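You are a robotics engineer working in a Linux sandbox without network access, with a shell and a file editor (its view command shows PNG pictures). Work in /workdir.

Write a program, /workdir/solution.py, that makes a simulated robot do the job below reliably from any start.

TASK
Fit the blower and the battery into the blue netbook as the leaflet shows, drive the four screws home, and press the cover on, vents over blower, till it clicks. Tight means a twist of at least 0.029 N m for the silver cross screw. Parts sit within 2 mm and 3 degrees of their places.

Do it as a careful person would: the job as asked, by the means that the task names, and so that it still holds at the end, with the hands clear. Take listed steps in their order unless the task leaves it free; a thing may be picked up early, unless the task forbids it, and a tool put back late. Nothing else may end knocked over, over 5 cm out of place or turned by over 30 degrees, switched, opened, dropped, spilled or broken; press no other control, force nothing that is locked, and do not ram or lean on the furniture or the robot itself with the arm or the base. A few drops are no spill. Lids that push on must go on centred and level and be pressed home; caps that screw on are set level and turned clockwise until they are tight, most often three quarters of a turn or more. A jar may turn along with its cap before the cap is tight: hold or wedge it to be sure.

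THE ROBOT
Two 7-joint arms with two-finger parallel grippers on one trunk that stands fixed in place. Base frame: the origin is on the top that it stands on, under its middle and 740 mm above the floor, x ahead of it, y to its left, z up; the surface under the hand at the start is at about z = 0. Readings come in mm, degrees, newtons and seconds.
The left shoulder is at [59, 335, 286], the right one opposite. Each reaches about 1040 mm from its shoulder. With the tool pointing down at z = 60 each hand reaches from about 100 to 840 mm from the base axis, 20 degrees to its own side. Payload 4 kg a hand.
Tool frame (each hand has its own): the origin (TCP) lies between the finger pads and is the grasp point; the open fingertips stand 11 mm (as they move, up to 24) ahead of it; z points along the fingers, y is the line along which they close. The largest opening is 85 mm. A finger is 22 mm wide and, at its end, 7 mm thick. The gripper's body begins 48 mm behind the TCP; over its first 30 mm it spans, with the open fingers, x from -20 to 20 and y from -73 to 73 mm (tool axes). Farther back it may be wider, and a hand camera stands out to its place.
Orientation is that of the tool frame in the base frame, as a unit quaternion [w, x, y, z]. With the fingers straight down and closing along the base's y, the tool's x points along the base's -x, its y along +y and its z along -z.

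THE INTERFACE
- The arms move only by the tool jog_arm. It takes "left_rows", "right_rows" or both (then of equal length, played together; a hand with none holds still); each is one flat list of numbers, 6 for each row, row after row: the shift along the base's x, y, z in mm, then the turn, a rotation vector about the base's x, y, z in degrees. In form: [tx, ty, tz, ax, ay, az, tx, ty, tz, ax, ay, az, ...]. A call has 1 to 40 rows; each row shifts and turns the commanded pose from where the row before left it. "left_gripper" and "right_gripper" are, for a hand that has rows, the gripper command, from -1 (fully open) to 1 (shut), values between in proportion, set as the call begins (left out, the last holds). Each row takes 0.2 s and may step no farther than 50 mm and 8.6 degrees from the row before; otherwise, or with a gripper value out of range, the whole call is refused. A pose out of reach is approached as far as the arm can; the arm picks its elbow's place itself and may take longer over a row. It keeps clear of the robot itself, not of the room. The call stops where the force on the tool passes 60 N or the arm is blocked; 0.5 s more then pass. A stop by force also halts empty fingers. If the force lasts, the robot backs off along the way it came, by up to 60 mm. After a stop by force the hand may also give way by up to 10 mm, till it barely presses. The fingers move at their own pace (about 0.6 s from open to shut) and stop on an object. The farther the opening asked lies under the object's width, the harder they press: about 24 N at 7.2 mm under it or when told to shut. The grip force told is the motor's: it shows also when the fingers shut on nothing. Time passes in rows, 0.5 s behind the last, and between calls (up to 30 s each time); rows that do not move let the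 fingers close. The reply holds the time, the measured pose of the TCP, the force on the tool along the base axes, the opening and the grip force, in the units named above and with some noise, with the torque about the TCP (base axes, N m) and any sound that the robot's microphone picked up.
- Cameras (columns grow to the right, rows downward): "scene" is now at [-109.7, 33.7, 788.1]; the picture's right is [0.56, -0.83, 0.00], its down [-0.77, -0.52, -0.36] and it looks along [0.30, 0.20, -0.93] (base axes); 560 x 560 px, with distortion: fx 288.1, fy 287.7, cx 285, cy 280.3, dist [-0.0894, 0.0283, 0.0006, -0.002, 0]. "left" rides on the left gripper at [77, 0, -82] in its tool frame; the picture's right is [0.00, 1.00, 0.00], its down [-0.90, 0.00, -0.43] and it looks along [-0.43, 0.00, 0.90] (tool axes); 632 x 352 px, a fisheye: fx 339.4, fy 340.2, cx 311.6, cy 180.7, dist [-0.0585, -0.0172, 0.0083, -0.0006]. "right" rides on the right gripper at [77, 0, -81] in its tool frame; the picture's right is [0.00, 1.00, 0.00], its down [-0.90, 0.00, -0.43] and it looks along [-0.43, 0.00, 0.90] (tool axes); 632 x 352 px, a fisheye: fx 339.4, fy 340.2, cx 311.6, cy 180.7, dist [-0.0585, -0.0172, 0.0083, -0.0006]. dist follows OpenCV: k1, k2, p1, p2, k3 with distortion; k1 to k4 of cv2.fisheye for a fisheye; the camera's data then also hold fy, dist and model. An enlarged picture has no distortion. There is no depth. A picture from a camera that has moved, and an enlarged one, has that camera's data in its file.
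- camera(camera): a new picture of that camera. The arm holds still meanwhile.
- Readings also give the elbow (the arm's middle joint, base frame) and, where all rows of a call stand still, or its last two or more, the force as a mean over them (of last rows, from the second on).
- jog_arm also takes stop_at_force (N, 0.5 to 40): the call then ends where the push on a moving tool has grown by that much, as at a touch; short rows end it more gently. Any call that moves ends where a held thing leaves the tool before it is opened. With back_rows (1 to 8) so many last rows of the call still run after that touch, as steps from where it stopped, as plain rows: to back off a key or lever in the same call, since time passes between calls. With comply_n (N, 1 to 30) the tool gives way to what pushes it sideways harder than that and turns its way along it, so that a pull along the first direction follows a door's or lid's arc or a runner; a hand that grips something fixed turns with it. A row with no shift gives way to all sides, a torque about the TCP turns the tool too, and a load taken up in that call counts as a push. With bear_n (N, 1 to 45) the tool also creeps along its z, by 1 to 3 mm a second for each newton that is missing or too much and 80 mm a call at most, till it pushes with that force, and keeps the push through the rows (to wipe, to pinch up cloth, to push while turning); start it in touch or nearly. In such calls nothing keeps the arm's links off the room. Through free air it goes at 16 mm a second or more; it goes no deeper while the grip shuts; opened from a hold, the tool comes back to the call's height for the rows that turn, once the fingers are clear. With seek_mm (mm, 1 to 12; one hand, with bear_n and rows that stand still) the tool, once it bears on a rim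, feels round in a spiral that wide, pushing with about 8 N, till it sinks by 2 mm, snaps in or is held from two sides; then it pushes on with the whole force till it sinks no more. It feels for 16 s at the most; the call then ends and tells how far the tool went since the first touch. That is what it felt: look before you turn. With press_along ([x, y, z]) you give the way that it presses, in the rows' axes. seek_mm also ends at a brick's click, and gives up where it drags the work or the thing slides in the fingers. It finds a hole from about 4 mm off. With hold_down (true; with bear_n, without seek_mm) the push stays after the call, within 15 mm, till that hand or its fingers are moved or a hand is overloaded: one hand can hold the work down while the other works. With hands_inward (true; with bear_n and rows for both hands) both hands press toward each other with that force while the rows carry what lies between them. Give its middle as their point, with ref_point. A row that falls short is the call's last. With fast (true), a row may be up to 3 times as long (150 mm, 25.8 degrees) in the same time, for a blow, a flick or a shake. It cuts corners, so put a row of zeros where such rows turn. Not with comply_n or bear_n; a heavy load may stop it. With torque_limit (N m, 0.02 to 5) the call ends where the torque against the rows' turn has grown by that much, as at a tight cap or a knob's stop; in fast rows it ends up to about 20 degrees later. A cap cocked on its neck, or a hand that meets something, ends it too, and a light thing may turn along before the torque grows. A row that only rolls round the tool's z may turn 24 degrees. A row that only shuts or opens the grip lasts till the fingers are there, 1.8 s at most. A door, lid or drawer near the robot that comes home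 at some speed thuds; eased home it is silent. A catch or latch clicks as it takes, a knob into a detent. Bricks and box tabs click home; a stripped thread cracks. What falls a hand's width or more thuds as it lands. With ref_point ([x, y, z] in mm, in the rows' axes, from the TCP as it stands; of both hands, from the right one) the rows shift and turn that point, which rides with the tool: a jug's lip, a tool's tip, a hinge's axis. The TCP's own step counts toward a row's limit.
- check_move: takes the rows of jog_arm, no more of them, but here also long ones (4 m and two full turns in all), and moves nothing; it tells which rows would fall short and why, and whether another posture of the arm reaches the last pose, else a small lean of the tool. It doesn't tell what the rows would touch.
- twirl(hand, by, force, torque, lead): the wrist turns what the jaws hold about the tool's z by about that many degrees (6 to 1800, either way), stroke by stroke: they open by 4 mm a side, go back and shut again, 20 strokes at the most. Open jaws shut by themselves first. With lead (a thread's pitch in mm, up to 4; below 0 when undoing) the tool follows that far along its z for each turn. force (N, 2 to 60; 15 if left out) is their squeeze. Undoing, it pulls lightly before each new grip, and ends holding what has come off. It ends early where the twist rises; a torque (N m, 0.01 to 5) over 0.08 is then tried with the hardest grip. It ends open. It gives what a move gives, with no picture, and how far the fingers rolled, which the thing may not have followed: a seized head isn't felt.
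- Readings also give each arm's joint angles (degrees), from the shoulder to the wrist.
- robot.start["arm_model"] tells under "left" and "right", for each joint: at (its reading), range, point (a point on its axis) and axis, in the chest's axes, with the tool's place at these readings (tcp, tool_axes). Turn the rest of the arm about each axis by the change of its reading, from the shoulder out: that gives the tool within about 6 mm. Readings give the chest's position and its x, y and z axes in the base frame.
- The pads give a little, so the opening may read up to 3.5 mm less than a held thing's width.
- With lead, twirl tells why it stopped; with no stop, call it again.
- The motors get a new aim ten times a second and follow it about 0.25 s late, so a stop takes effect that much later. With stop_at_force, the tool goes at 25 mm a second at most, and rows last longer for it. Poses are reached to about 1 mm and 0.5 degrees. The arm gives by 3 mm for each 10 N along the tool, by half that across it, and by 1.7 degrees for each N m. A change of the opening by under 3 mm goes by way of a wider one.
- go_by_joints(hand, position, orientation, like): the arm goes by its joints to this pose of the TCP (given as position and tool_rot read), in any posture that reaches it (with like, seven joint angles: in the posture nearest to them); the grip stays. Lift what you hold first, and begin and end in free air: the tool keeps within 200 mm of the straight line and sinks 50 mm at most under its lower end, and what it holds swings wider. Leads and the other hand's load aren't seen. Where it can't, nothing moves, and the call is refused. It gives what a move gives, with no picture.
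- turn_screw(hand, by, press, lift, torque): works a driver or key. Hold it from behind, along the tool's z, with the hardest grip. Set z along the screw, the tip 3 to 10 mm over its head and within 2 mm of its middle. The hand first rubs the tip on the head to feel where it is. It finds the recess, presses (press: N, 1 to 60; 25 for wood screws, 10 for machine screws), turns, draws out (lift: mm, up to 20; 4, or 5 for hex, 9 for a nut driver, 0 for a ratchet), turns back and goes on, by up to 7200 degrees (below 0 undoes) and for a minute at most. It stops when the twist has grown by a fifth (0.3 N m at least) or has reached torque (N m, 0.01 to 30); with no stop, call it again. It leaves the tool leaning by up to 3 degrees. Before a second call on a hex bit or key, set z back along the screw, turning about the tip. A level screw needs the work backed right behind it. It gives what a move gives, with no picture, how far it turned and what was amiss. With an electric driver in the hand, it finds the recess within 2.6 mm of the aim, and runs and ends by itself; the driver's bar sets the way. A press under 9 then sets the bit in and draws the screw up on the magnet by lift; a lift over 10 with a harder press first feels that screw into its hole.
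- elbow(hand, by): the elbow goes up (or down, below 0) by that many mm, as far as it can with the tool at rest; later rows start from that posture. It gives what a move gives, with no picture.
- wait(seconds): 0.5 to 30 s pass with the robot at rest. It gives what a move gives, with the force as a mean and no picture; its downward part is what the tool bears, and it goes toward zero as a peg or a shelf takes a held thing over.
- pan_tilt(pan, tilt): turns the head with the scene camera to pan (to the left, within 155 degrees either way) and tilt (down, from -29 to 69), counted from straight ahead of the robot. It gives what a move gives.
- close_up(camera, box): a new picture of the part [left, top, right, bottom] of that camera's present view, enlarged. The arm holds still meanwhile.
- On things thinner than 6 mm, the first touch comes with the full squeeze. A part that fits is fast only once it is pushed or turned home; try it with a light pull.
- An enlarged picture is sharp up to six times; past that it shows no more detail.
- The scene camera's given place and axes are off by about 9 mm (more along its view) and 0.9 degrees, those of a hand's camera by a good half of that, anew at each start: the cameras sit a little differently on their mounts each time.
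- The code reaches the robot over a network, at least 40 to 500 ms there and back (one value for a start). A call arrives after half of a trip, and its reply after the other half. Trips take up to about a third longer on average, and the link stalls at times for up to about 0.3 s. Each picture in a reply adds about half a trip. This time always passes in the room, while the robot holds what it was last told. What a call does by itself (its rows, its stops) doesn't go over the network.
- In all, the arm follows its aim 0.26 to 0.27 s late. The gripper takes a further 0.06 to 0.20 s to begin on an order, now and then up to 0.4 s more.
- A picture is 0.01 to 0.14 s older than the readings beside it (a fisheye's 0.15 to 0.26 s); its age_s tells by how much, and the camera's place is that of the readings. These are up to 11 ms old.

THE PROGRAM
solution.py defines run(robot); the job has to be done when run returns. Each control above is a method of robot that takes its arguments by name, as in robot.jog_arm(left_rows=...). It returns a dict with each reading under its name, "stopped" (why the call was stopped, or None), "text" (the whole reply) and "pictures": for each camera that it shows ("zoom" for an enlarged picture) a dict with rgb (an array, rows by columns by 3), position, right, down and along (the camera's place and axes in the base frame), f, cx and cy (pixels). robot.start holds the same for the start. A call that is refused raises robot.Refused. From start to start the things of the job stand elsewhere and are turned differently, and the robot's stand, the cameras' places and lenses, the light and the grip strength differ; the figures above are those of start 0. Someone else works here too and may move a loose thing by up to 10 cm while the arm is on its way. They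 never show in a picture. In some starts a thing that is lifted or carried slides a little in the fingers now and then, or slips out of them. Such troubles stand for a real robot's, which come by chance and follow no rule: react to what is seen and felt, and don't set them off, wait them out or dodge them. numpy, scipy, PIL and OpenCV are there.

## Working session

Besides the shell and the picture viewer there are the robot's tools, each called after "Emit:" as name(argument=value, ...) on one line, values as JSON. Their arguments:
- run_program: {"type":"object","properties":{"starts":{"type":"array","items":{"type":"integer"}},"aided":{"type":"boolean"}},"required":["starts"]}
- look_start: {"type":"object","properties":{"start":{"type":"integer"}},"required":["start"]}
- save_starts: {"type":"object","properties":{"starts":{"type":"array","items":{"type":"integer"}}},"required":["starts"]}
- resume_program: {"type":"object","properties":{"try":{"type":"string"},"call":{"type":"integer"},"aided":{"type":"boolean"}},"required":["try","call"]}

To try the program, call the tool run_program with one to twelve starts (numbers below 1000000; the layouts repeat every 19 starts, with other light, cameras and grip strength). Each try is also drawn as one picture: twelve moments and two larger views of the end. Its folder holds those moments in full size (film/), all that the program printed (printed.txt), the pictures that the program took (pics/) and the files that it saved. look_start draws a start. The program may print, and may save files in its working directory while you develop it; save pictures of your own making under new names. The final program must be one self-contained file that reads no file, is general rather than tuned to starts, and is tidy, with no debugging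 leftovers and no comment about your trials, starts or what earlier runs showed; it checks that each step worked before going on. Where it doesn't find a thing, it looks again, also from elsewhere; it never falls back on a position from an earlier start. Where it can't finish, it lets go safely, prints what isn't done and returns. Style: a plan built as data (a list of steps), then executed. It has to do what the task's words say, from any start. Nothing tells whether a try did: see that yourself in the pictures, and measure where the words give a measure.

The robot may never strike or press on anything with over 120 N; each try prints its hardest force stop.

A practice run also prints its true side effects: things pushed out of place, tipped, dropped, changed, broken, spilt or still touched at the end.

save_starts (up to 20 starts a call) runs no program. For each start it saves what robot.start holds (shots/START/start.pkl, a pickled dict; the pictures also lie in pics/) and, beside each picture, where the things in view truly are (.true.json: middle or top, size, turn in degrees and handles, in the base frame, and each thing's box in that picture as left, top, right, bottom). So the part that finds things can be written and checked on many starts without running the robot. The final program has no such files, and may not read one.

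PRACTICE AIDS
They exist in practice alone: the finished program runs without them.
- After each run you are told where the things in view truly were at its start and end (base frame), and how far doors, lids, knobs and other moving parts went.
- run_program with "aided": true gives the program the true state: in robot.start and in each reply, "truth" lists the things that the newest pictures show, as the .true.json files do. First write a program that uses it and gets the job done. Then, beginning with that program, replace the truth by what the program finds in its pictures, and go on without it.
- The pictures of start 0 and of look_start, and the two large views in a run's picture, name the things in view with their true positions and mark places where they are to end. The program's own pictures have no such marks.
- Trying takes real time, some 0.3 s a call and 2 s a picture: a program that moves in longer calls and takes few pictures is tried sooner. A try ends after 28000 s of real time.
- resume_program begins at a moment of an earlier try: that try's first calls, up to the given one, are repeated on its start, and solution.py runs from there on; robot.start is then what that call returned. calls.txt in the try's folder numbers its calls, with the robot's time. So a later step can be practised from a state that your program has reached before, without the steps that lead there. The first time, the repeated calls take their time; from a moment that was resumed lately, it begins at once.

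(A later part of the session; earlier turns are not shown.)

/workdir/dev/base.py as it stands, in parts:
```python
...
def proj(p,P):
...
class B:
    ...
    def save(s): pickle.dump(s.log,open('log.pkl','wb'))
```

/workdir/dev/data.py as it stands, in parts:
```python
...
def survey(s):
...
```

```bash
cd /workdir; cat dev/data.py; cat dev/t2.py; cat dev/t3.py; cat dev/lm.py; cat dev/pm.py; cat solution.py | tail -60; cat /tmp/layouts.txt
```

```text
import glob,pickle,json,numpy as np
def survey(s):
    d=[x for x in glob.glob(f'/workdir/runs/02[345]_start{s}')][0]
    L,r,st=pickle.load(open(d+'/log.pkl','rb'))
    T=[]
    for src in [st.get('truth') or []]+[p.get('truth') or [] for p in L]:
        for t in src:
            if not any(t['name']==u['name'] and np.linalg.norm(np.subtract(t['centre'],u['centre']))<4 for u in T): T.append(t)
    return L,r,st,T
from base import *
import sys
from scipy.optimize import least_squares
L=pickle.load(open('../runs/006_start3/log.pkl','rb'))
def ring(rgb,c):
    im=cv2.GaussianBlur(rgb.astype(np.float32),(0,0),0.8); R,G,Bl=im[...,0],im[...,1],im[...,2]
    y=(G-Bl)/(G+Bl+5)
    m=((y>0.2)&(G>0.55*R)&(R>G)).astype(np.uint8)
    n,lab,st,cc=cv2.connectedComponentsWithStats(m)
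    ok=[i for i in range(1,n) if st[i,4]>600 and np.linalg.norm(cc[i]-c)<120]
    if not ok: return None
    i=min(ok,key=lambda i:np.linalg.norm(cc[i]-c))
    hull=cv2.convexHull(cv2.findNonZero((lab==i).astype(np.uint8))); M=cv2.moments(hull)
    return np.array([M['m10'],M['m01']])/M['m00'],M['m00']
G=np.array([[175,-57,12],[218,-10,12],[218,110,12],[175,157,12]],float)
def corr(p,x,mode):
    A=np.stack([p['right'],p['down'],p['along']],1); q=dict(p); pos=p['position']
    if mode&1: pos=np.array(p['tcp'])+A@np.array([0,-77*0.902-81.5*0.4315,-77*.4315-81.5*.902])
    q['position']=pos+A@x[:3]; A=A@rotv(x[3:6]); q['right'],q['down'],q['along']=A.T
    if len(x)>6: q['f']=p['f']*(1+x[6])
    return q
if __name__=='__main__':
  for h in('right','left'):
    obs=[]
    for p in L:
        if p['tag'][0]!='s' or p['cam']!=h: continue
        i=int(p['tag'][1]); r=ring(p['rgb'],proj(p,G[i]))
        if r: obs.append((p,i,r[0]))
    for nx,mode in ((6,0),(7,0),(6,1)):
        def res(x): return np.concatenate([(proj(corr(p,x[:nx],mode),x[nx+3*i:nx+3+3*i])-u)/p['f']*np.linalg.norm(p['position']-G[i]) for p,i,u in obs])
        s=least_squares(res,np.r_[np.zeros(nx),G.ravel()],loss='soft_l1',f_scale=0.3)
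        print(h,mode,len(obs),'rms mm',np.sqrt(np.mean(s.fun**2)).round(3),np.round(s.x[:nx],3)); print(np.round(s.x[nx:].reshape(4,3)-[235,50,0],2).tolist())
        if mode==0 and nx==6: print(np.round(s.fun.reshape(-1,2),1).tolist())
from base import *
from t2 import corr
from PIL import Image,ImageDraw
X3={'right':np.array([3.767,69.435,0.26,-0.092,-0.076,0.175]),'left':np.array([-1.321,69.409,1.223,-0.405,-0.572,-0.323])}
def cal(p): return corr(p,X3[p['cam']],1)
def ortho(p,c,yaw,z,w,h,s,grid=10,gamma=0.6):
    u,v=np.meshgrid((np.arange(int(w*s))+.5)/s-w/2,h/2-(np.arange(int(h*s))+.5)/s)
    R=rotv([0,0,yaw]); P=np.stack([u,v,0*u],-1)@R.T+[c[0],c[1],z]
    m=proj(p,P).astype(np.float32)
    im=cv2.remap(p['rgb'],m[...,0],m[...,1],cv2.INTER_CUBIC)
    im=(255*(im/255.)**gamma).astype(np.uint8)
    I=Image.fromarray(im); d=ImageDraw.Draw(I)
    if grid:
      for x in np.arange(-(w//2//grid)*grid,w/2,grid):
        for y in np.arange(-(h//2//grid)*grid,h/2,grid):
            a,b=(x+w/2)*s,(h/2-y)*s; d.ellipse([a-1,b-1,a+1,b+1],fill=(255,0,0))
        d.text(((x+w/2)*s-6,0),str(int(x)),fill=(255,255,0))
      for y in np.arange(-(h//2//grid)*grid,h/2,grid): d.text((0,(h/2-y)*s-5),str(int(y)),fill=(255,255,0))
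    return I
def tri(ps,us):
    A=np.zeros((3,3));b=np.zeros(3);ds=[]
    for p,u in zip(ps,us):
        d=p['along']+p['right']*(u[0]-p['cx'])/p['f']+p['down']*(u[1]-p['cy'])/p['f']; d/=np.linalg.norm(d)
        M=np.eye(3)-np.outer(d,d); A+=M; b+=M@p['position']
    return np.linalg.solve(A,b)
if __name__=='__main__':
    L=[cal(p) for p in pickle.load(open('../runs/004_start3/log.pkl','rb')) if p['box'] is not None]
    ortho(L[2],(235,50),-90,12,320,220,4.5).save('/tmp/a.png')
    a=ortho(L[5],(242,-154),-2,22,250,90,4.5); b=ortho(L[7],(315,-371),19,8,90,70,7);c=ortho(L[6],(315,-371),19,8,90,70,7)
    W=Image.new('RGB',(1260,405+490)); W.paste(a,(0,0)); W.paste(b,(0,405)); W.paste(c,(630,405)); W.save('/tmp/b.png')
import pickle,sys,numpy as np,cv2
from PIL import Image,ImageDraw
L=pickle.load(open(f'../runs/{sys.argv[1]}/log.pkl','rb'))
size=int(sys.argv[2]); n=int(sys.argv[3]); idx=[int(x) for x in sys.argv[4:]] or range(len(L))
W=Image.new('RGB',(size*n,size*((len(idx)+n-1)//n)))
for k,i in enumerate(idx):
    im=Image.fromarray((255*(L[i]['rgb']/255.)**0.75).astype(np.uint8)); im.thumbnail((size,size),Image.LANCZOS); ImageDraw.Draw(im).text((2,2),f"{i} {L[i]['tag']}",fill=(255,255,0)); W.paste(im,((k%n)*size,(k//n)*size))
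W.save('/tmp/a.png')
import sys,glob,numpy as np,os
from PIL import Image,ImageDraw
d=sorted(glob.glob(f'/workdir/runs/{sys.argv[1]}*'))[-1]
F=[f for f in sorted(glob.glob(d+'/pics/*.png')) if not os.path.basename(f).startswith('000')]
size=int(sys.argv[2]); n=int(sys.argv[3]); idx=[]
for x in sys.argv[4:]:
    if ':' in x: a,b=x.split(':'); idx+=list(range(len(F)))[int(a):int(b) if b else None]
    else: idx.append(int(x))
idx=idx or range(len(F))
W=Image.new('RGB',(size*n,size*((len(idx)+n-1)//n)))
for k,i in enumerate(idx):
    im=Image.fromarray((255*(np.array(Image.open(F[i]).convert('RGB'))/255.)**0.75).astype(np.uint8)); im.thumbnail((size,size),Image.LANCZOS); ImageDraw.Draw(im).text((2,2),f"{i} {os.path.basename(F[i])}",fill=(255,255,0)); W.paste(im,((k%n)*size,(k//n)*size))
W.save('/tmp/a.png'); print(len(F))
    p1,R1=b.pose(h); print('fine',np.round(p,1),'err',np.round(p1-p,1),np.round(vecof(R1@R.T),1),b.r['stopped'] or '')
def grip(b,h,w):
    b.do('jog_arm',**{h+'_rows':[0]*6,h+'_gripper':gcmd(w)}); print('grip',w,b.r[h+'_opening'],b.r[h+'_gripper_force'],b.r[h+'_contact_force'])
def extra(r): return [l for l in r['text'].split('\n') if not l.startswith(('t:','left','right','chest','head'))]
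def touch(b,h,d,F,step=1):
    n=int(min(40,np.ceil(d/step)))
    r=b.do('jog_arm',**{h+'_rows':[0,0,-d/n,0,0,0]*n},stop_at_force=F)
    print('touch',r[h+'_position'],r[h+'_contact_force'],r[h+'_torque'],[x[:60] for x in extra(r)])
def bear(b,h,F,n=10,**k):
    r=b.do('jog_arm',**{h+'_rows':[0]*6*n},bear_n=F,**k)
    print('bear',F,r[h+'_position'],r[h+'_contact_force'],r[h+'_torque'],r[h+'_opening'],extra(r))
def views(b,h,P,vs,z,tag):
    for yaw,pitch,d in vs:
        if lookat(b,h,P,d,down(yaw,pitch)):
            b.do('wait',seconds=0.5); zoom(b,h,z,tag)
def tr(b,*names):
    for t in b.truth:
        if any(n in t['name'] for n in names): print('  T',t['name'],t['centre'],t['yaw'],t['tilt'],t['foot_top_z'])
def goj(b,h,q):
    q0=np.array(b.r[h+'_joint angles']); q=np.array(q,float); n=int(np.ceil(np.abs(q-q0).max()/45))
    for i in range(1,n+1):
        qi=q0+(q-q0)*i/n; P,R,_,_=b.K[h].fk(qi)
        t=b.r['t']
        try: b.do('go_by_joints',hand=h,position=[float(x) for x in P[0]],orientation=quat(R[0]),like=[float(x) for x in qi])
        except b.robot.Refused as e: print('refused',h,qi,e); continue

def run(robot):
    b=B(robot); kins(b)
    b.do('jog_arm',left_rows=[0,0,40,0,0,0]*4,right_rows=[0,0,40,0,0,0]*4)
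    for h in('left','right'):
        q=np.array(b.r[h+'_joint angles'])
        goj(b,h,[0,-25,0,45,0,60,q[6]])
    for pan,tilt in ((0,69),(45,69),(-45,69)):
        b.do('pan_tilt',pan=pan,tilt=tilt); b.pic('scene',None,'pan%d'%pan)
    b.do('pan_tilt',pan=0,tilt=69)
    p=b.pic('scene',None,'all')
    for y in range(-600,901,250):
        for x in (110,370):
            C=np.array([[x+a*135,y+c*135,0] for a in(-1,1) for c in(-1,1)],float); u=proj(p,C)
            box=np.r_[u.min(0).clip(0,559),u.max(0).clip(0,559)]
            if min(box[2:]-box[:2])>20: b.pic('scene',box,'tile')
    for pan in ():
        b.do('pan_tilt',pan=pan,tilt=0); b.pic('scene',None,'room')
    def aim(h,c,t):
        a=np.array(t,float)-c; a/=np.linalg.norm(a); r=np.cross(a,[0,0,1.]); r/=np.linalg.norm(r); d=np.cross(a,r)
        R=np.stack([r,d,a],1)@np.stack([[0,1,0],np.cross(AL,[0,1,0]),AL],1).T
        q,ok,_=b.K[h].solve(c-R@CAM,R,[[0,40,0,60,0,100,0],[0,40,0,60,60,100,0],[0,40,0,60,-60,100,0],[-30,40,0,60,60,100,90],[30,40,0,60,-60,100,-90]])
        ok&=np.abs(q[:,5])<116
        print(np.round(q),ok)
        if ok.any(): goj(b,h,q[ok][0]); b.do('wait',seconds=0.5); zoom(b,h,1.1,'body')
    if b.r['t']>0 and robot.start['left_position'][1]>450 and robot.start['left_position'][1]<460:
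        aim('left',np.array([250,450,560.]),[-50,0,350])
        aim('left',np.array([330,330,450.]),[0,-100,200])
        goj(b,'left',[0,-25,0,45,0,60,0])
        for yaw in (0,90):
            q,ok,_=b.K['right'].solve(np.array([330,-100,420.]),down(yaw+180),[[40,10,0,90,0,70,0]]); goj(b,'right',q[0])
            p=b.pic('scene',None,'hand'); u=proj(p,np.array([330,-100,550.])); b.pic('scene',np.r_[u-150,u+150].clip(0,559),'hand')
            aim('left',np.array([330,330,560.]),[330,-100,540])
            b.log[-1]['other']=(b.r['right_position'],b.r['right_tool_rot'])
    pickle.dump((b.log,b.r,{k:v for k,v in robot.start.items() if k!='pictures'}),open('log.pkl','wb'))
== 0 L [445.4, 531.7, 257.4] [0.0, 0.0, 1.0, 0.0] R [372.6, 50.6, 280.9] [0.0, 0.0, 1.0, 0.0] [33.8, 68.8] [0.1, 0.1, 285.8] [-109.7   33.7  788.1] [59.4, 335.3, 0.0]
    battery rest [306.0, -12.0, 6.0] [132.0, 40.0, 12.0] 3.0 0 [0.0, 12.0] 
    blue netbook [285.0, 200.0, 13.0] [280.0, 190.0, 22.0] -90.0 0 [2.0, 24.0] 
    blue netbook cover [177.0, 556.0, 23.0] [280.0, 190.0, 14.0] 115.0 0 [16.0, 30.0] 
    flat netbook battery [306.0, -5.0, 17.0] [228.0, 66.0, 10.0] 3.0 0 [12.0, 22.0] 
    green cross screwdriver [488.0, -17.0, 70.0] [21.0, 21.0, 128.0] -120.0 1 [6.0, 134.0] 
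    leaflet [579.0, 266.0, 133.0] [420.0, 193.0, 265.0] -91.0 0 [0.0, 265.0] 
    netbook blower [326.0, -134.0, 4.0] [72.0, 56.0, 8.0] -74.0 0 [0.0, 8.0] 
    screw rail [200.0, -135.0, 9.0] [116.0, 40.0, 18.0] -90.0 0 [0.0, 18.0] 
    screwdriver foot [487.0, -17.0, 20.0] [60.0, 60.0, 39.0] -120.0 0 [0.0, 39.0] 
    silver cross screw [131.0, 125.0, 6.0] [7.0, 7.0, 12.0] 73.0 0 [0.0, 12.0] 
    silver cross screw [77.0, -204.0, 6.0] [7.0, 7.0, 12.0] -126.0 0 [0.0, 12.0] 
    silver cross screw [241.0, -81.0, 6.0] [7.0, 7.0, 12.0] 109.0 0 [0.0, 12.0] 
    silver cross screw [116.0, -67.0, 6.0] [7.0, 7.0, 12.0] 140.0 0 [0.0, 12.0] 
== 1 L [453.5, 600.4, 277.7] [0.0, 0.0, 1.0, 0.0] R [450.9, 91.4, 296.7] [0.0, 0.0, 1.0, 0.001] [32.5, 58.1] [-0.2, -0.0, 285.7] [-96.3  40.5 800.8] [58.3, 335.1, 0.0]
    battery rest [290.0, 35.0, 6.0] [132.0, 40.0, 12.0] 0.0 0 [0.0, 12.0] 
    blue netbook [285.0, 250.0, 13.0] [280.0, 190.0, 22.0] -90.0 0 [2.0, 24.0] 
    blue netbook cover [225.0, 583.0, 23.0] [280.0, 190.0, 14.0] 99.0 0 [16.0, 30.0] 
    flat netbook battery [290.0, 42.0, 17.0] [228.0, 66.0, 10.0] 0.0 0 [12.0, 22.0] 
    green cross screwdriver [357.0, -46.0, 70.0] [21.0, 21.0, 128.0] -91.0 1 [6.0, 134.0] 
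    leaflet [550.0, 171.0, 133.0] [420.0, 193.0, 265.0] -88.0 0 [0.0, 265.0] 
    netbook blower [60.0, 217.0, 4.0] [72.0, 56.0, 8.0] 99.0 0 [0.0, 8.0] 
    screw rail [200.0, -85.0, 9.0] [116.0, 40.0, 18.0] -90.0 0 [0.0, 18.0] 
    screwdriver foot [356.0, -46.0, 20.0] [60.0, 60.0, 39.0] -91.0 0 [0.0, 39.0] 
    silver cross screw [288.0, -37.0, 6.0] [7.0, 7.0, 12.0] -179.0 0 [0.0, 12.0] 
    silver cross screw [431.0, -67.0, 6.0] [7.0, 7.0, 12.0] 158.0 0 [0.0, 12.0] 
    silver cross screw [293.0, -134.0, 6.0] [7.0, 7.0, 12.0] -13.0 0 [0.0, 12.0] 
== 2 L [432.1, 616.0, 291.2] [0.0, 0.0, 1.0, 0.0] R [371.6, 59.4, 306.1] [0.001, 0.0, 1.0, 0.001] [35.3, 66.1] [0.1, -0.2, 285.9] [-107.4   37.2  790.9] [57.9, 335.0, 0.0]
    battery rest [221.0, 35.0, 6.0] [132.0, 40.0, 12.0] -8.0 0 [0.0, 12.0] 
    blue netbook [235.0, 250.0, 13.0] [280.0, 190.0, 22.0] -90.0 0 [2.0, 24.0] 
    blue netbook cover [198.0, 558.0, 23.0] [280.0, 190.0, 14.0] -4.0 0 [15.0, 31.0] 
    cover rest [237.0, 556.0, 10.0] [152.0, 110.0, 20.0] 68.0 0 [0.0, 20.0] 
    flat netbook battery [222.0, 42.0, 17.0] [228.0, 66.0, 10.0] -8.0 0 [12.0, 22.0] 
    green cross screwdriver [333.0, -89.0, 70.0] [21.0, 21.0, 128.0] -85.0 1 [6.0, 134.0] 
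    leaflet [499.0, 293.0, 133.0] [420.0, 193.0, 265.0] -93.0 0 [0.0, 265.0] 
    netbook blower [225.0, -68.0, 4.0] [72.0, 56.0, 8.0] -92.0 0 [0.0, 8.0] 
    screw rail [150.0, -85.0, 9.0] [116.0, 40.0, 18.0] -90.0 0 [0.0, 18.0] 
    screwdriver foot [332.0, -89.0, 20.0] [60.0, 60.0, 39.0] -85.0 0 [0.0, 39.0] 
    silver cross screw [93.0, 152.0, 6.0] [7.0, 7.0, 12.0] -7.0 0 [0.0, 12.0] 
    silver cross screw [-1.0, 182.0, 6.0] [7.0, 7.0, 12.0] 128.0 0 [0.0, 12.0] 
    silver cross screw [90.0, 190.0, 6.0] [7.0, 7.0, 12.0] 1.0 0 [0.0, 12.0] 
    silver cross screw [387.0, 0.0, 6.0] [7.0, 7.0, 12.0] 149.0 0 [0.0, 12.0] 
== 3 L [456.8, 51.2, 264.3] [0.0, 0.0, 1.0, 0.0] R [439.1, -320.1, 294.6] [0.0, 0.0, 1.0, 0.0] [11.2, 67.4] [-0.2, -0.1, 285.9] [-98.7  12.1 789.5] [62.1, 335.0, 0.0]
    blue netbook [235.0, 50.0, 13.0] [280.0, 190.0, 22.0] -90.0 0 [2.0, 24.0] 
    blue netbook cover [371.0, 415.0, 23.0] [280.0, 190.0, 14.0] 71.0 0 [16.0, 30.0] 
    flat netbook battery [242.0, -154.0, 17.0] [228.0, 66.0, 10.0] -2.0 0 [12.0, 22.0] 
    green cross screwdriver [322.0, -265.0, 70.0] [21.0, 21.0, 128.0] -113.0 1 [6.0, 134.0] 
    leaflet [521.0, 10.0, 133.0] [420.0, 193.0, 265.0] -80.0 0 [0.0, 265.0] 
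    leaflet [429.0, -650.0, 133.0] [420.0, 193.0, 265.0] -90.0 0 [0.0, 265.0] 
    mini computer lid [215.0, -620.0, 63.0] [150.0, 150.0, 21.0] -90.0 0 [52.0, 73.0] 
    netbook blower [315.0, -371.0, 4.0] [72.0, 56.0, 8.0] 19.0 0 [0.0, 8.0] 
    new case fan [170.0, -450.0, 5.0] [50.0, 50.0, 10.0] -90.0 0 [0.0, 10.0] 
    screw rail [150.0, -285.0, 9.0] [116.0, 40.0, 18.0] -90.0 0 [0.0, 18.0] 
    screwdriver foot [322.0, -265.0, 20.0] [60.0, 60.0, 39.0] -113.0 0 [0.0, 39.0] 
    silver cross screw [78.0, -205.0, 6.0] [7.0, 7.0, 12.0] -175.0 0 [0.0, 12.0] 
    silver cross screw [100.0, -46.0, 6.0] [7.0, 7.0, 12.0] 157.0 0 [0.0, 12.0] 
    silver cross screw [206.0, -261.0, 6.0] [7.0, 7.0, 12.0] 149.0 0 [0.0, 12.0] 
== 4 L [349.7, 520.6, 344.7] [0.0, 0.0, 1.0, 0.0] R [375.3, 25.0, 267.9] [0.0, 0.0, 1.0, 0.0] [44.6, 61.0] [0.0, 0.0, 285.8] [-109.    50.3  797.1] [59.0, 335.3, 0.0]
    battery rest [253.0, 119.0, 6.0] [132.0, 40.0, 12.0] 2.0 0 [0.0, 12.0] 
    blue netbook [235.0, 350.0, 13.0] [280.0, 190.0, 22.0] -90.0 0 [2.0, 24.0] 
    blue netbook cover [169.0, 724.0, 22.0] [280.0, 190.0, 14.0] 150.0 6 [-1.0, 44.0] 
    flat netbook battery [253.0, 126.0, 17.0] [228.0, 66.0, 10.0] 2.0 0 [12.0, 22.0] 
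    green cross screwdriver [348.0, 27.0, 70.0] [21.0, 21.0, 128.0] -92.0 1 [6.0, 134.0] 
    leaflet [532.0, 298.0, 133.0] [420.0, 193.0, 265.0] -88.0 0 [0.0, 265.0] 
    leaflet [429.0, -350.0, 133.0] [420.0, 193.0, 265.0] -90.0 0 [0.0, 265.0] 
    mini computer lid [215.0, -320.0, 63.0] [150.0, 150.0, 21.0] -90.0 0 [52.0, 73.0] 
    netbook blower [253.0, -38.0, 4.0] [72.0, 56.0, 8.0] -118.0 0 [0.0, 8.0] 
    new case fan [170.0, -150.0, 5.0] [50.0, 50.0, 10.0] -90.0 0 [0.0, 10.0] 
    screw rail [150.0, 15.0, 9.0] [116.0, 40.0, 18.0] -90.0 0 [0.0, 18.0] 
    screwdriver foot [347.0, 27.0, 20.0] [60.0, 60.0, 39.0] -92.0 0 [0.0, 39.0] 
< truncated lines 224-270 >
...81.0, -16.0, 20.0] [60.0, 60.0, 39.0] -91.0 0 [0.0, 39.0] 
    silver cross screw [148.0, -191.0, 6.0] [7.0, 7.0, 12.0] -155.0 0 [0.0, 12.0] 
    silver cross screw [138.0, 288.0, 6.0] [7.0, 7.0, 12.0] 70.0 0 [0.0, 12.0] 
    silver cross screw [157.0, 255.0, 6.0] [7.0, 7.0, 12.0] 145.0 0 [0.0, 12.0] 
    silver cross screw [263.0, 37.0, 6.0] [7.0, 7.0, 12.0] 92.0 0 [0.0, 12.0] 
== 8 L [456.2, 598.1, 267.1] [0.0, 0.0, 1.0, 0.0] R [451.7, 87.3, 296.8] [0.0, 0.0, 1.0, 0.001] [35.2, 62.5] [-0.2, -0.1, 285.8] [-103.1   40.1  795.1] [58.3, 335.1, 0.0]
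    battery rest [287.0, 83.0, 6.0] [132.0, 40.0, 12.0] -2.0 0 [0.0, 12.0] 
    blue netbook [285.0, 300.0, 13.0] [280.0, 190.0, 22.0] -90.0 0 [2.0, 24.0] 
    blue netbook cover [212.0, 687.0, 23.0] [280.0, 190.0, 14.0] 86.0 0 [16.0, 30.0] 
    flat netbook battery [288.0, 90.0, 17.0] [228.0, 66.0, 10.0] -2.0 0 [12.0, 22.0] 
    green cross screwdriver [485.0, -5.0, 70.0] [21.0, 21.0, 128.0] -120.0 1 [6.0, 134.0] 
    leaflet [567.0, 349.0, 133.0] [420.0, 193.0, 265.0] -101.0 0 [0.0, 265.0] 
    netbook blower [319.0, -76.0, 4.0] [72.0, 56.0, 8.0] -86.0 0 [0.0, 8.0] 
    screw rail [200.0, -35.0, 9.0] [116.0, 40.0, 18.0] -90.0 0 [0.0, 18.0] 
    screwdriver foot [484.0, -5.0, 20.0] [60.0, 60.0, 39.0] -120.0 0 [0.0, 39.0] 
    silver cross screw [418.0, -94.0, 6.0] [7.0, 7.0, 12.0] 48.0 0 [0.0, 12.0] 
    silver cross screw [147.0, 110.0, 6.0] [7.0, 7.0, 12.0] -129.0 0 [0.0, 12.0] 
== 9 L [575.0, 82.6, 271.4] [0.0, -0.001, 1.0, 0.0] R [479.9, -409.8, 242.1] [0.0, -0.001, 1.0, 0.0] [7.4, 63.1] [-0.1, -0.0, 285.7] [-91.8   8.8 794.4] [61.1, 335.3, 0.0]
    battery rest [290.0, -215.0, 6.0] [132.0, 40.0, 12.0] 0.0 0 [0.0, 12.0] 
    blue netbook [285.0, 0.0, 13.0] [280.0, 190.0, 22.0] -90.0 0 [2.0, 24.0] 
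    blue netbook cover [317.0, 408.0, 22.0] [280.0, 190.0, 14.0] -33.0 6 [-1.0, 46.0] 
    flat netbook battery [290.0, -208.0, 17.0] [228.0, 66.0, 10.0] 0.0 0 [12.0, 22.0] 
    green cross screwdriver [384.0, -334.0, 70.0] [21.0, 21.0, 128.0] -86.0 1 [6.0, 134.0] 
    leaflet [536.0, -69.0, 133.0] [420.0, 193.0, 265.0] -92.0 0 [0.0, 265.0] 
    leaflet [479.0, -700.0, 133.0] [420.0, 193.0, 265.0] -90.0 0 [0.0, 265.0] 
    mini computer [265.0, -670.0, 29.0] [150.0, 150.0, 58.0] -90.0 0 [0.0, 58.0] 
    mini computer lid [265.0, -670.0, 63.0] [150.0, 150.0, 21.0] -90.0 0 [52.0, 73.0] 
    netbook blower [332.0, -416.0, 4.0] [72.0, 56.0, 8.0] -170.0 0 [0.0, 8.0] 
    new case fan [220.0, -500.0, 5.0] [50.0, 50.0, 10.0] -90.0 0 [0.0, 10.0] 
    screw rail [200.0, -335.0, 9.0] [116.0, 40.0, 18.0] -90.0 0 [0.0, 18.0] 
    screwdriver foot [383.0, -334.0, 20.0] [60.0, 60.0, 39.0] -86.0 0 [0.0, 39.0] 
    silver cross screw [293.0, -290.0, 6.0] [7.0, 7.0, 12.0] 127.0 0 [0.0, 12.0] 
    silver cross screw [348.0, -266.0, 6.0] [7.0, 7.0, 12.0] -69.0 0 [0.0, 12.0] 
    silver cross screw [219.0, -442.0, 6.0] [7.0, 7.0, 12.0] -132.0 0 [0.0, 12.0] 
== 10 L [510.6, 356.6, 271.8] [0.0, 0.0, 1.0, 0.0] R [451.7, -86.4, 248.2] [0.0, 0.0, 1.0, 0.0] [21.5, 63.1] [-0.1, -0.0, 285.6] [-95.9  25.1 794.5] [63.3, 334.3, 0.0]
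    battery rest [310.0, -21.0, 6.0] [132.0, 40.0, 12.0] -2.0 0 [0.0, 12.0] 
    blue netbook [285.0, 200.0, 13.0] [280.0, 190.0, 22.0] -90.0 0 [2.0, 24.0] 
    blue netbook cover [288.0, 483.0, 22.0] [280.0, 190.0, 14.0] -167.0 7 [3.0, 42.0] 
    cover rest [320.0, 551.0, 10.0] [152.0, 110.0, 20.0] 101.0 0 [0.0, 20.0] 
    flat netbook battery [310.0, -14.0, 17.0] [228.0, 66.0, 10.0] -2.0 0 [12.0, 22.0] 
    green cross screwdriver [392.0, -143.0, 70.0] [21.0, 21.0, 128.0] -73.0 1 [6.0, 134.0] 
    leaflet [583.0, 167.0, 133.0] [420.0, 193.0, 265.0] -96.0 0 [0.0, 265.0] 
    leaflet [479.0, -500.0, 133.0] [420.0, 193.0, 265.0] -90.0 0 [0.0, 265.0] 
    netbook blower [280.0, -166.0, 4.0] [72.0, 56.0, 8.0] -112.0 0 [0.0, 8.0] 
    new case fan [220.0, -300.0, 5.0] [50.0, 50.0, 10.0] -90.0 0 [0.0, 10.0] 
    screw rail [200.0, -135.0, 9.0] [116.0, 40.0, 18.0] -90.0 0 [0.0, 18.0] 
    screwdriver foot [391.0, -143.0, 20.0] [60.0, 60.0, 39.0] -73.0 0 [0.0, 39.0] 
    silver cross screw [140.0, -233.0, 6.0] [7.0, 7.0, 12.0] -142.0 0 [0.0, 12.0] 
    silver cross screw [145.0, 137.0, 6.0] [7.0, 7.0, 12.0] -123.0 0 [0.0, 12.0] 
== 11 L [444.0, 313.8, 272.8] [0.001, -0.001, 1.0, 0.0] R [373.7, -44.5, 311.7] [0.001, 0.0, 1.0, 0.0] [33.9, 56.1] [0.2, 0.0, 285.8] [-95.2  43.5 803.5] [55.9, 333.5, 0.0]
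    battery rest [220.0, -28.0, 6.0] [132.0, 40.0, 12.0] -2.0 0 [0.0, 12.0] 
    blue netbook [235.0, 200.0, 13.0] [280.0, 190.0, 22.0] -90.0 0 [2.0, 24.0] 
    blue netbook cover [284.0, 574.0, 23.0] [280.0, 190.0, 14.0] 74.0 0 [16.0, 30.0] 
    flat netbook battery [220.0, -21.0, 17.0] [228.0, 66.0, 10.0] -2.0 0 [12.0, 22.0] 
    green cross screwdriver [403.0, -119.0, 70.0] [21.0, 21.0, 128.0] -113.0 1 [6.0, 134.0] 
    leaflet [482.0, 154.0, 133.0] [420.0, 193.0, 265.0] -86.0 0 [0.0, 265.0] 
    netbook blower [236.0, -112.0, 4.0] [72.0, 56.0, 8.0] 178.0 0 [0.0, 8.0] 
    new case fan [170.0, -300.0, 5.0] [50.0, 50.0, 10.0] -90.0 0 [0.0, 10.0] 
    screw rail [150.0, -135.0, 9.0] [116.0, 40.0, 18.0] -90.0 0 [0.0, 18.0] 
    screwdriver foot [403.0, -119.0, 20.0] [60.0, 60.0, 39.0] -113.0 0 [0.0, 39.0] 
    silver cross screw [307.0, -189.0, 6.0] [7.0, 7.0, 12.0] 29.0 0 [0.0, 12.0] 
    silver cross screw [97.0, 78.0, 6.0] [7.0, 7.0, 12.0] -174.0 0 [0.0, 12.0] 
    silver cross screw [225.0, -190.0, 6.0] [7.0, 7.0, 12.0] -124.0 0 [0.0, 12.0] 
    silver cross screw [259.0, -194.0, 6.0] [7.0, 7.0, 12.0] 154.0 0 [0.0, 12.0] 
== 12 L [424.0, 461.9, 301.3] [0.0, 0.0, 1.0, 0.0] R [375.8, -19.2, 321.5] [0.0, 0.0, 1.0, 0.0] [25.6, 61.6] [-0.0, -0.1, 285.9] [-96.   30.6 796.3] [62.8, 334.6, 0.0]
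    battery rest [271.0, -20.0, 6.0] [132.0, 40.0, 12.0] -2.0 0 [0.0, 12.0] 
    blue netbook [285.0, 200.0, 13.0] [280.0, 190.0, 22.0] -90.0 0 [2.0, 24.0] 
    blue netbook cover [260.0, 551.0, 23.0] [280.0, 190.0, 14.0] 142.0 0 [16.0, 30.0] 
    cover rest [266.0, 475.0, 10.0] [152.0, 110.0, 20.0] 78.0 0 [0.0, 20.0] 
    flat netbook battery [271.0, -13.0, 17.0] [228.0, 66.0, 10.0] -2.0 0 [12.0, 22.0] 
    green cross screwdriver [379.0, -148.0, 70.0] [21.0, 21.0, 128.0] -110.0 1 [6.0, 134.0] 
    leaflet [547.0, 128.0, 133.0] [420.0, 193.0, 265.0] -84.0 0 [0.0, 265.0] 
    netbook blower [280.0, -200.0, 4.0] [72.0, 56.0, 8.0] 124.0 0 [0.0, 8.0] 
    screw rail [200.0, -135.0, 9.0] [116.0, 40.0, 18.0] -90.0 0 [0.0, 18.0] 
    screwdriver foot [379.0, -148.0, 20.0] [60.0, 60.0, 39.0] -110.0 0 [0.0, 39.0] 
    silver cross screw [100.0, 222.0, 6.0] [7.0, 7.0, 12.0] 160.0 0 [0.0, 12.0] 
    silver cross screw [144.0, 178.0, 6.0] [7.0, 7.0, 12.0] -16.0 0 [0.0, 12.0] 
    silver cross screw [220.0, -222.0, 6.0] [7.0, 7.0, 12.0] -88.0 0 [0.0, 12.0] 
    silver cross screw [251.0, -116.0, 6.0] [7.0, 7.0, 12.0] 134.0 0 [0.0, 12.0] 
== 13 L [376.1, -1.1, 241.1] [0.0, 0.0, 1.0, 0.0] R [422.3, -443.3, 257.4] [0.0, 0.0, 1.0, 0.0] [-0.3, 64.8] [-0.1, 0.0, 285.6] [-9.370e+01 -3.000e-01  7.924e+02] [64.0, 333.6, 0.0]
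    battery rest [240.0, -265.0, 6.0] [132.0, 40.0, 12.0] 0.0 0 [0.0, 12.0] 
    blue netbook [235.0, -50.0, 13.0] [280.0, 190.0, 22.0] -90.0 0 [2.0, 24.0] 
    blue netbook cover [300.0, 289.0, 23.0] [280.0, 190.0, 14.0] -153.0 0 [16.0, 30.0] 
    cover rest [355.0, 231.0, 10.0] [152.0, 110.0, 20.0] 105.0 0 [0.0, 20.0] 
    flat netbook battery [240.0, -258.0, 17.0] [228.0, 66.0, 10.0] 0.0 0 [12.0, 22.0] 
    green cross screwdriver [351.0, -342.0, 70.0] [21.0, 21.0, 128.0] -92.0 1 [6.0, 134.0] 
    leaflet [493.0, -153.0, 133.0] [420.0, 193.0, 265.0] -90.0 0 [0.0, 265.0] 
    leaflet [429.0, -750.0, 133.0] [420.0, 193.0, 265.0] -90.0 0 [0.0, 265.0] 
    mini computer lid [215.0, -720.0, 63.0] [150.0, 150.0, 21.0] -90.0 0 [52.0, 73.0] 
    netbook blower [46.0, -99.0, 4.0] [72.0, 56.0, 8.0] 17.0 0 [0.0, 8.0] 
    new case fan [170.0, -550.0, 5.0] [50.0, 50.0, 10.0] -90.0 0 [0.0, 10.0] 
    screw rail [150.0, -385.0, 9.0] [116.0, 40.0, 18.0] -90.0 0 [0.0, 18.0] 
    screwdriver foot [350.0, -342.0, 20.0] [60.0, 60.0, 39.0] -92.0 0 [0.0, 39.0] 
    silver cross screw [221.0, -372.0, 6.0] [7.0, 7.0, 12.0] 117.0 0 [0.0, 12.0] 
    silver cross screw [66.0, -106.0, 14.0] [7.0, 7.0, 12.0] -100.0 0 [8.0, 20.0] 
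    silver cross screw [194.0, -444.0, 6.0] [7.0, 7.0, 12.0] -3.0 0 [0.0, 12.0] 
== 14 L [396.8, 485.6, 305.9] [0.0, 0.0, 1.0, 0.0] R [375.9, 6.9, 347.1] [-0.001, 0.0, 1.0, 0.002] [35.0, 65.4] [0.1, 0.1, 285.6] [-106.3   37.5  791.7] [60.7, 335.3, 0.0]
    battery rest [301.0, -23.0, 6.0] [132.0, 40.0, 12.0] 1.0 0 [0.0, 12.0] 
    blue netbook [285.0, 200.0, 13.0] [280.0, 190.0, 22.0] -90.0 0 [2.0, 24.0] 
    blue netbook cover [240.0, 584.0, 23.0] [280.0, 190.0, 14.0] 24.0 0 [16.0, 30.0] 
    cover rest [265.0, 519.0, 10.0] [152.0, 110.0, 20.0] 87.0 0 [0.0, 20.0] 
    flat netbook battery [301.0, -16.0, 17.0] [228.0, 66.0, 10.0] 1.0 0 [12.0, 22.0] 
    green cross screwdriver [312.0, -106.0, 70.0] [21.0, 21.0, 128.0] -88.0 1 [6.0, 134.0] 
    leaflet [560.0, 124.0, 133.0] [420.0, 193.0, 265.0] -84.0 0 [0.0, 265.0] 
    netbook blower [99.0, 207.0, 4.0] [72.0, 56.0, 8.0] -108.0 0 [0.0, 8.0] 
    screw rail [200.0, -135.0, 9.0] [116.0, 40.0, 18.0] -90.0 0 [0.0, 18.0] 
    screwdriver foot [311.0, -106.0, 20.0] [60.0, 60.0, 39.0] -88.0 0 [0.0, 39.0] 
    silver cross screw [116.0, -124.0, 6.0] [7.0, 7.0, 12.0] 141.0 0 [0.0, 12.0] 
    silver cross screw [138.0, -73.0, 6.0] [7.0, 7.0, 12.0] 162.0 0 [0.0, 12.0] 
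    silver cross screw [126.0, 103.0, 6.0] [7.0, 7.0, 12.0] 89.0 0 [0.0, 12.0] 
== 15 L [394.9, 586.6, 339.0] [0.0, 0.0, 1.0, 0.0] R [375.9, 15.1, 269.1] [0.0, 0.0, 1.0, 0.0] [48.2, 68.8] [-0.0, 0.1, 285.8] [-119.6   45.2  788.1] [57.9, 334.9, 0.0]
    battery rest [238.0, 223.0, 6.0] [132.0, 40.0, 12.0] -1.0 0 [0.0, 12.0] 
    blue netbook cover [99.0, 770.0, 22.0] [280.0, 190.0, 14.0] -154.0 6 [-1.0, 45.0] 
    flat netbook battery [238.0, 230.0, 17.0] [228.0, 66.0, 10.0] -1.0 0 [12.0, 22.0] 
    green cross screwdriver [381.0, 130.0, 70.0] [21.0, 21.0, 128.0] -103.0 1 [6.0, 134.0] 
    leaflet [514.0, 465.0, 133.0] [420.0, 193.0, 265.0] -87.0 0 [0.0, 265.0] 
    leaflet [429.0, -250.0, 133.0] [420.0, 193.0, 265.0] -90.0 0 [0.0, 265.0] 
    mini computer [215.0, -220.0, 29.0] [150.0, 150.0, 58.0] -90.0 0 [0.0, 58.0] 
    mini computer lid [215.0, -220.0, 63.0] [150.0, 150.0, 21.0] -90.0 0 [52.0, 73.0] 
    netbook blower [241.0, 69.0, 4.0] [72.0, 56.0, 8.0] 56.0 0 [0.0, 8.0] 
    new case fan [170.0, -50.0, 5.0] [50.0, 50.0, 10.0] -90.0 0 [0.0, 10.0] 
    screw rail [150.0, 115.0, 9.0] [116.0, 40.0, 18.0] -90.0 0 [0.0, 18.0] 
    screwdriver foot [380.0, 130.0, 20.0] [60.0, 60.0, 39.0] -103.0 0 [0.0, 39.0] 
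    silver cross screw [104.0, 154.0, 6.0] [7.0, 7.0, 12.0] 103.0 0 [0.0, 12.0] 
    silver cross screw [8.0, 451.0, 6.0] [7.0, 7.0, 12.0] -10.0 0 [0.0, 12.0] 
    silver cross screw [229.0, 139.0, 6.0] [7.0, 7.0, 12.0] -122.0 0 [0.0, 12.0] 
    silver cross screw [21.0, 231.0, 6.0] [7.0, 7.0, 12.0] 95.0 0 [0.0, 12.0] 
== 16 L [413.4, 456.0, 313.9] [0.0, 0.0, 1.0, 0.0] R [374.5, 36.0, 327.8] [0.0, 0.0, 1.0, 0.0] [46.1, 68.8] [0.1, 0.1, 285.8] [-118.    43.6  788.1] [62.9, 334.5, 0.0]
    battery rest [256.0, 129.0, 6.0] [132.0, 40.0, 12.0] 1.0 0 [0.0, 12.0] 
    blue netbook [235.0, 350.0, 13.0] [280.0, 190.0, 22.0] -90.0 0 [2.0, 24.0] 
    blue netbook cover [197.0, 723.0, 23.0] [280.0, 190.0, 14.0] -133.0 0 [16.0, 30.0] 
    cover rest [217.0, 660.0, 10.0] [152.0, 110.0, 20.0] 113.0 0 [0.0, 20.0] 
    flat netbook battery [256.0, 136.0, 17.0] [228.0, 66.0, 10.0] 1.0 0 [12.0, 22.0] 
    green cross screwdriver [353.0, 35.0, 70.0] [21.0, 21.0, 128.0] -118.0 1 [6.0, 134.0] 
    leaflet [526.0, 353.0, 133.0] [420.0, 193.0, 265.0] -83.0 0 [0.0, 265.0] 
    netbook blower [238.0, 30.0, 4.0] [72.0, 56.0, 8.0] -90.0 0 [0.0, 8.0] 
    new case fan [170.0, -150.0, 5.0] [50.0, 50.0, 10.0] -90.0 0 [0.0, 10.0] 
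    screw rail [150.0, 15.0, 9.0] [116.0, 40.0, 18.0] -90.0 0 [0.0, 18.0] 
    screwdriver foot [353.0, 36.0, 20.0] [60.0, 60.0, 39.0] -118.0 0 [0.0, 39.0] 
    silver cross screw [272.0, -25.0, 6.0] [7.0, 7.0, 12.0] 26.0 0 [0.0, 12.0] 
    silver cross screw [86.0, -129.0, 6.0] [7.0, 7.0, 12.0] 19.0 0 [0.0, 12.0] 
    silver cross screw [112.0, 93.0, 6.0] [7.0, 7.0, 12.0] 154.0 0 [0.0, 12.0] 
    silver cross screw [243.0, 18.0, 14.0] [7.0, 7.0, 12.0] 37.0 0 [8.0, 20.0] 
== 17 L [415.8, 438.1, 343.6] [0.0, 0.0, 1.0, 0.0] R [376.4, 1.6, 274.2] [0.0, 0.0, 1.0, 0.0] [30.9, 62.5] [-0.1, 0.1, 285.8] [-100.3   35.6  795.1] [60.9, 335.3, 0.0]
    battery rest [290.0, 35.0, 6.0] [132.0, 40.0, 12.0] 0.0 0 [0.0, 12.0] 
    blue netbook [285.0, 250.0, 13.0] [280.0, 190.0, 22.0] -90.0 0 [2.0, 24.0] 
    blue netbook cover [179.0, 594.0, 23.0] [280.0, 190.0, 14.0] 75.0 0 [16.0, 30.0] 
    cover rest [148.0, 553.0, 10.0] [152.0, 110.0, 20.0] 63.0 0 [0.0, 20.0] 
    flat netbook battery [290.0, 42.0, 17.0] [228.0, 66.0, 10.0] 0.0 0 [12.0, 22.0] 
    green cross screwdriver [333.0, -49.0, 70.0] [21.0, 21.0, 128.0] -70.0 1 [6.0, 134.0] 
    leaflet [534.0, 178.0, 133.0] [420.0, 193.0, 265.0] -88.0 0 [0.0, 265.0] 
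    netbook blower [382.0, -161.0, 4.0] [72.0, 56.0, 8.0] 108.0 0 [0.0, 8.0] 
    new case fan [220.0, -250.0, 5.0] [50.0, 50.0, 10.0] -90.0 0 [0.0, 10.0] 
    screw rail [200.0, -85.0, 9.0] [116.0, 40.0, 18.0] -90.0 0 [0.0, 18.0] 
    screwdriver foot [332.0, -49.0, 20.0] [60.0, 60.0, 39.0] -70.0 0 [0.0, 39.0] 
    silver cross screw [121.0, -11.0, 6.0] [7.0, 7.0, 12.0] -66.0 0 [0.0, 12.0] 
    silver cross screw [144.0, -78.0, 6.0] [7.0, 7.0, 12.0] -15.0 0 [0.0, 12.0] 
    silver cross screw [283.0, -131.0, 6.0] [7.0, 7.0, 12.0] 136.0 0 [0.0, 12.0] 
    silver cross screw [123.0, 216.0, 6.0] [7.0, 7.0, 12.0] 19.0 0 [0.0, 12.0] 
== 18 L [409.2, 631.6, 309.2] [0.0, 0.0, 1.0, 0.0] R [452.3, 83.2, 279.2] [0.0, 0.0, 1.0, 0.0] [45.6, 62.6] [-0.1, 0.0, 285.6] [-111.4   49.6  795.1] [57.5, 334.7, 0.0]
    battery rest [240.0, 135.0, 6.0] [132.0, 40.0, 12.0] 0.0 0 [0.0, 12.0] 
    blue netbook [235.0, 350.0, 13.0] [280.0, 190.0, 22.0] -90.0 0 [2.0, 24.0] 
    blue netbook cover [86.0, 682.0, 21.0] [280.0, 190.0, 14.0] 180.0 6 [0.0, 42.0] 
    cover rest [159.0, 612.0, 10.0] [152.0, 110.0, 20.0] 91.0 0 [0.0, 20.0] 
    flat netbook battery [240.0, 142.0, 17.0] [228.0, 66.0, 10.0] 0.0 0 [12.0, 22.0] 
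    green cross screwdriver [441.0, 132.0, 70.0] [21.0, 21.0, 128.0] -77.0 1 [6.0, 134.0] 
    leaflet [518.0, 455.0, 133.0] [420.0, 193.0, 265.0] -99.0 0 [0.0, 265.0] 
    netbook blower [241.0, -64.0, 4.0] [72.0, 56.0, 8.0] 42.0 0 [0.0, 8.0] 
    screw rail [150.0, 15.0, 9.0] [116.0, 40.0, 18.0] -90.0 0 [0.0, 18.0] 
    screwdriver foot [440.0, 132.0, 20.0] [60.0, 60.0, 39.0] -77.0 0 [0.0, 39.0] 
    silver cross screw [230.0, -155.0, 6.0] [7.0, 7.0, 12.0] -109.0 0 [0.0, 12.0] 
    silver cross screw [196.0, 26.0, 6.0] [7.0, 7.0, 12.0] 102.0 0 [0.0, 12.0] 
```

```bash
cd /workdir/dev; cat > s1.py <<'E'
from base import *
from data import survey
from PIL import Image,ImageDraw
import sys
def mosaic(s,z=8,px=1.0):
    L,r,st,T=survey(s)
    xs=np.arange(700,-150,-px); ys=np.arange(1000,-700,-px)
    X,Y=np.meshgrid(xs,ys,indexing='ij'); P=np.stack([X,Y,0*X+z],-1)
    out=np.zeros(X.shape+(3,),np.uint8)
    for p in L:
        if p['tag'] not in('all','tile'): continue
        m=proj(p,P).astype(np.float32); h,w=p['rgb'].shape[:2]
        ok=(m[...,0]>1)&(m[...,0]<w-2)&(m[...,1]>1)&(m[...,1]<h-2)
        im=cv2.remap(p['rgb'],m[...,0],m[...,1],cv2.INTER_LINEAR)
        if p['tag']=='tile': ok&=im.sum(-1)>0
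        out[ok]=im[ok]
    return out
if __name__=='__main__':
    Image.fromarray(np.vstack([mosaic(int(s)) for s in sys.argv[1:]])).save('/tmp/a.png')
E
python3 s1.py 4 13
```

```text
(no output)
```

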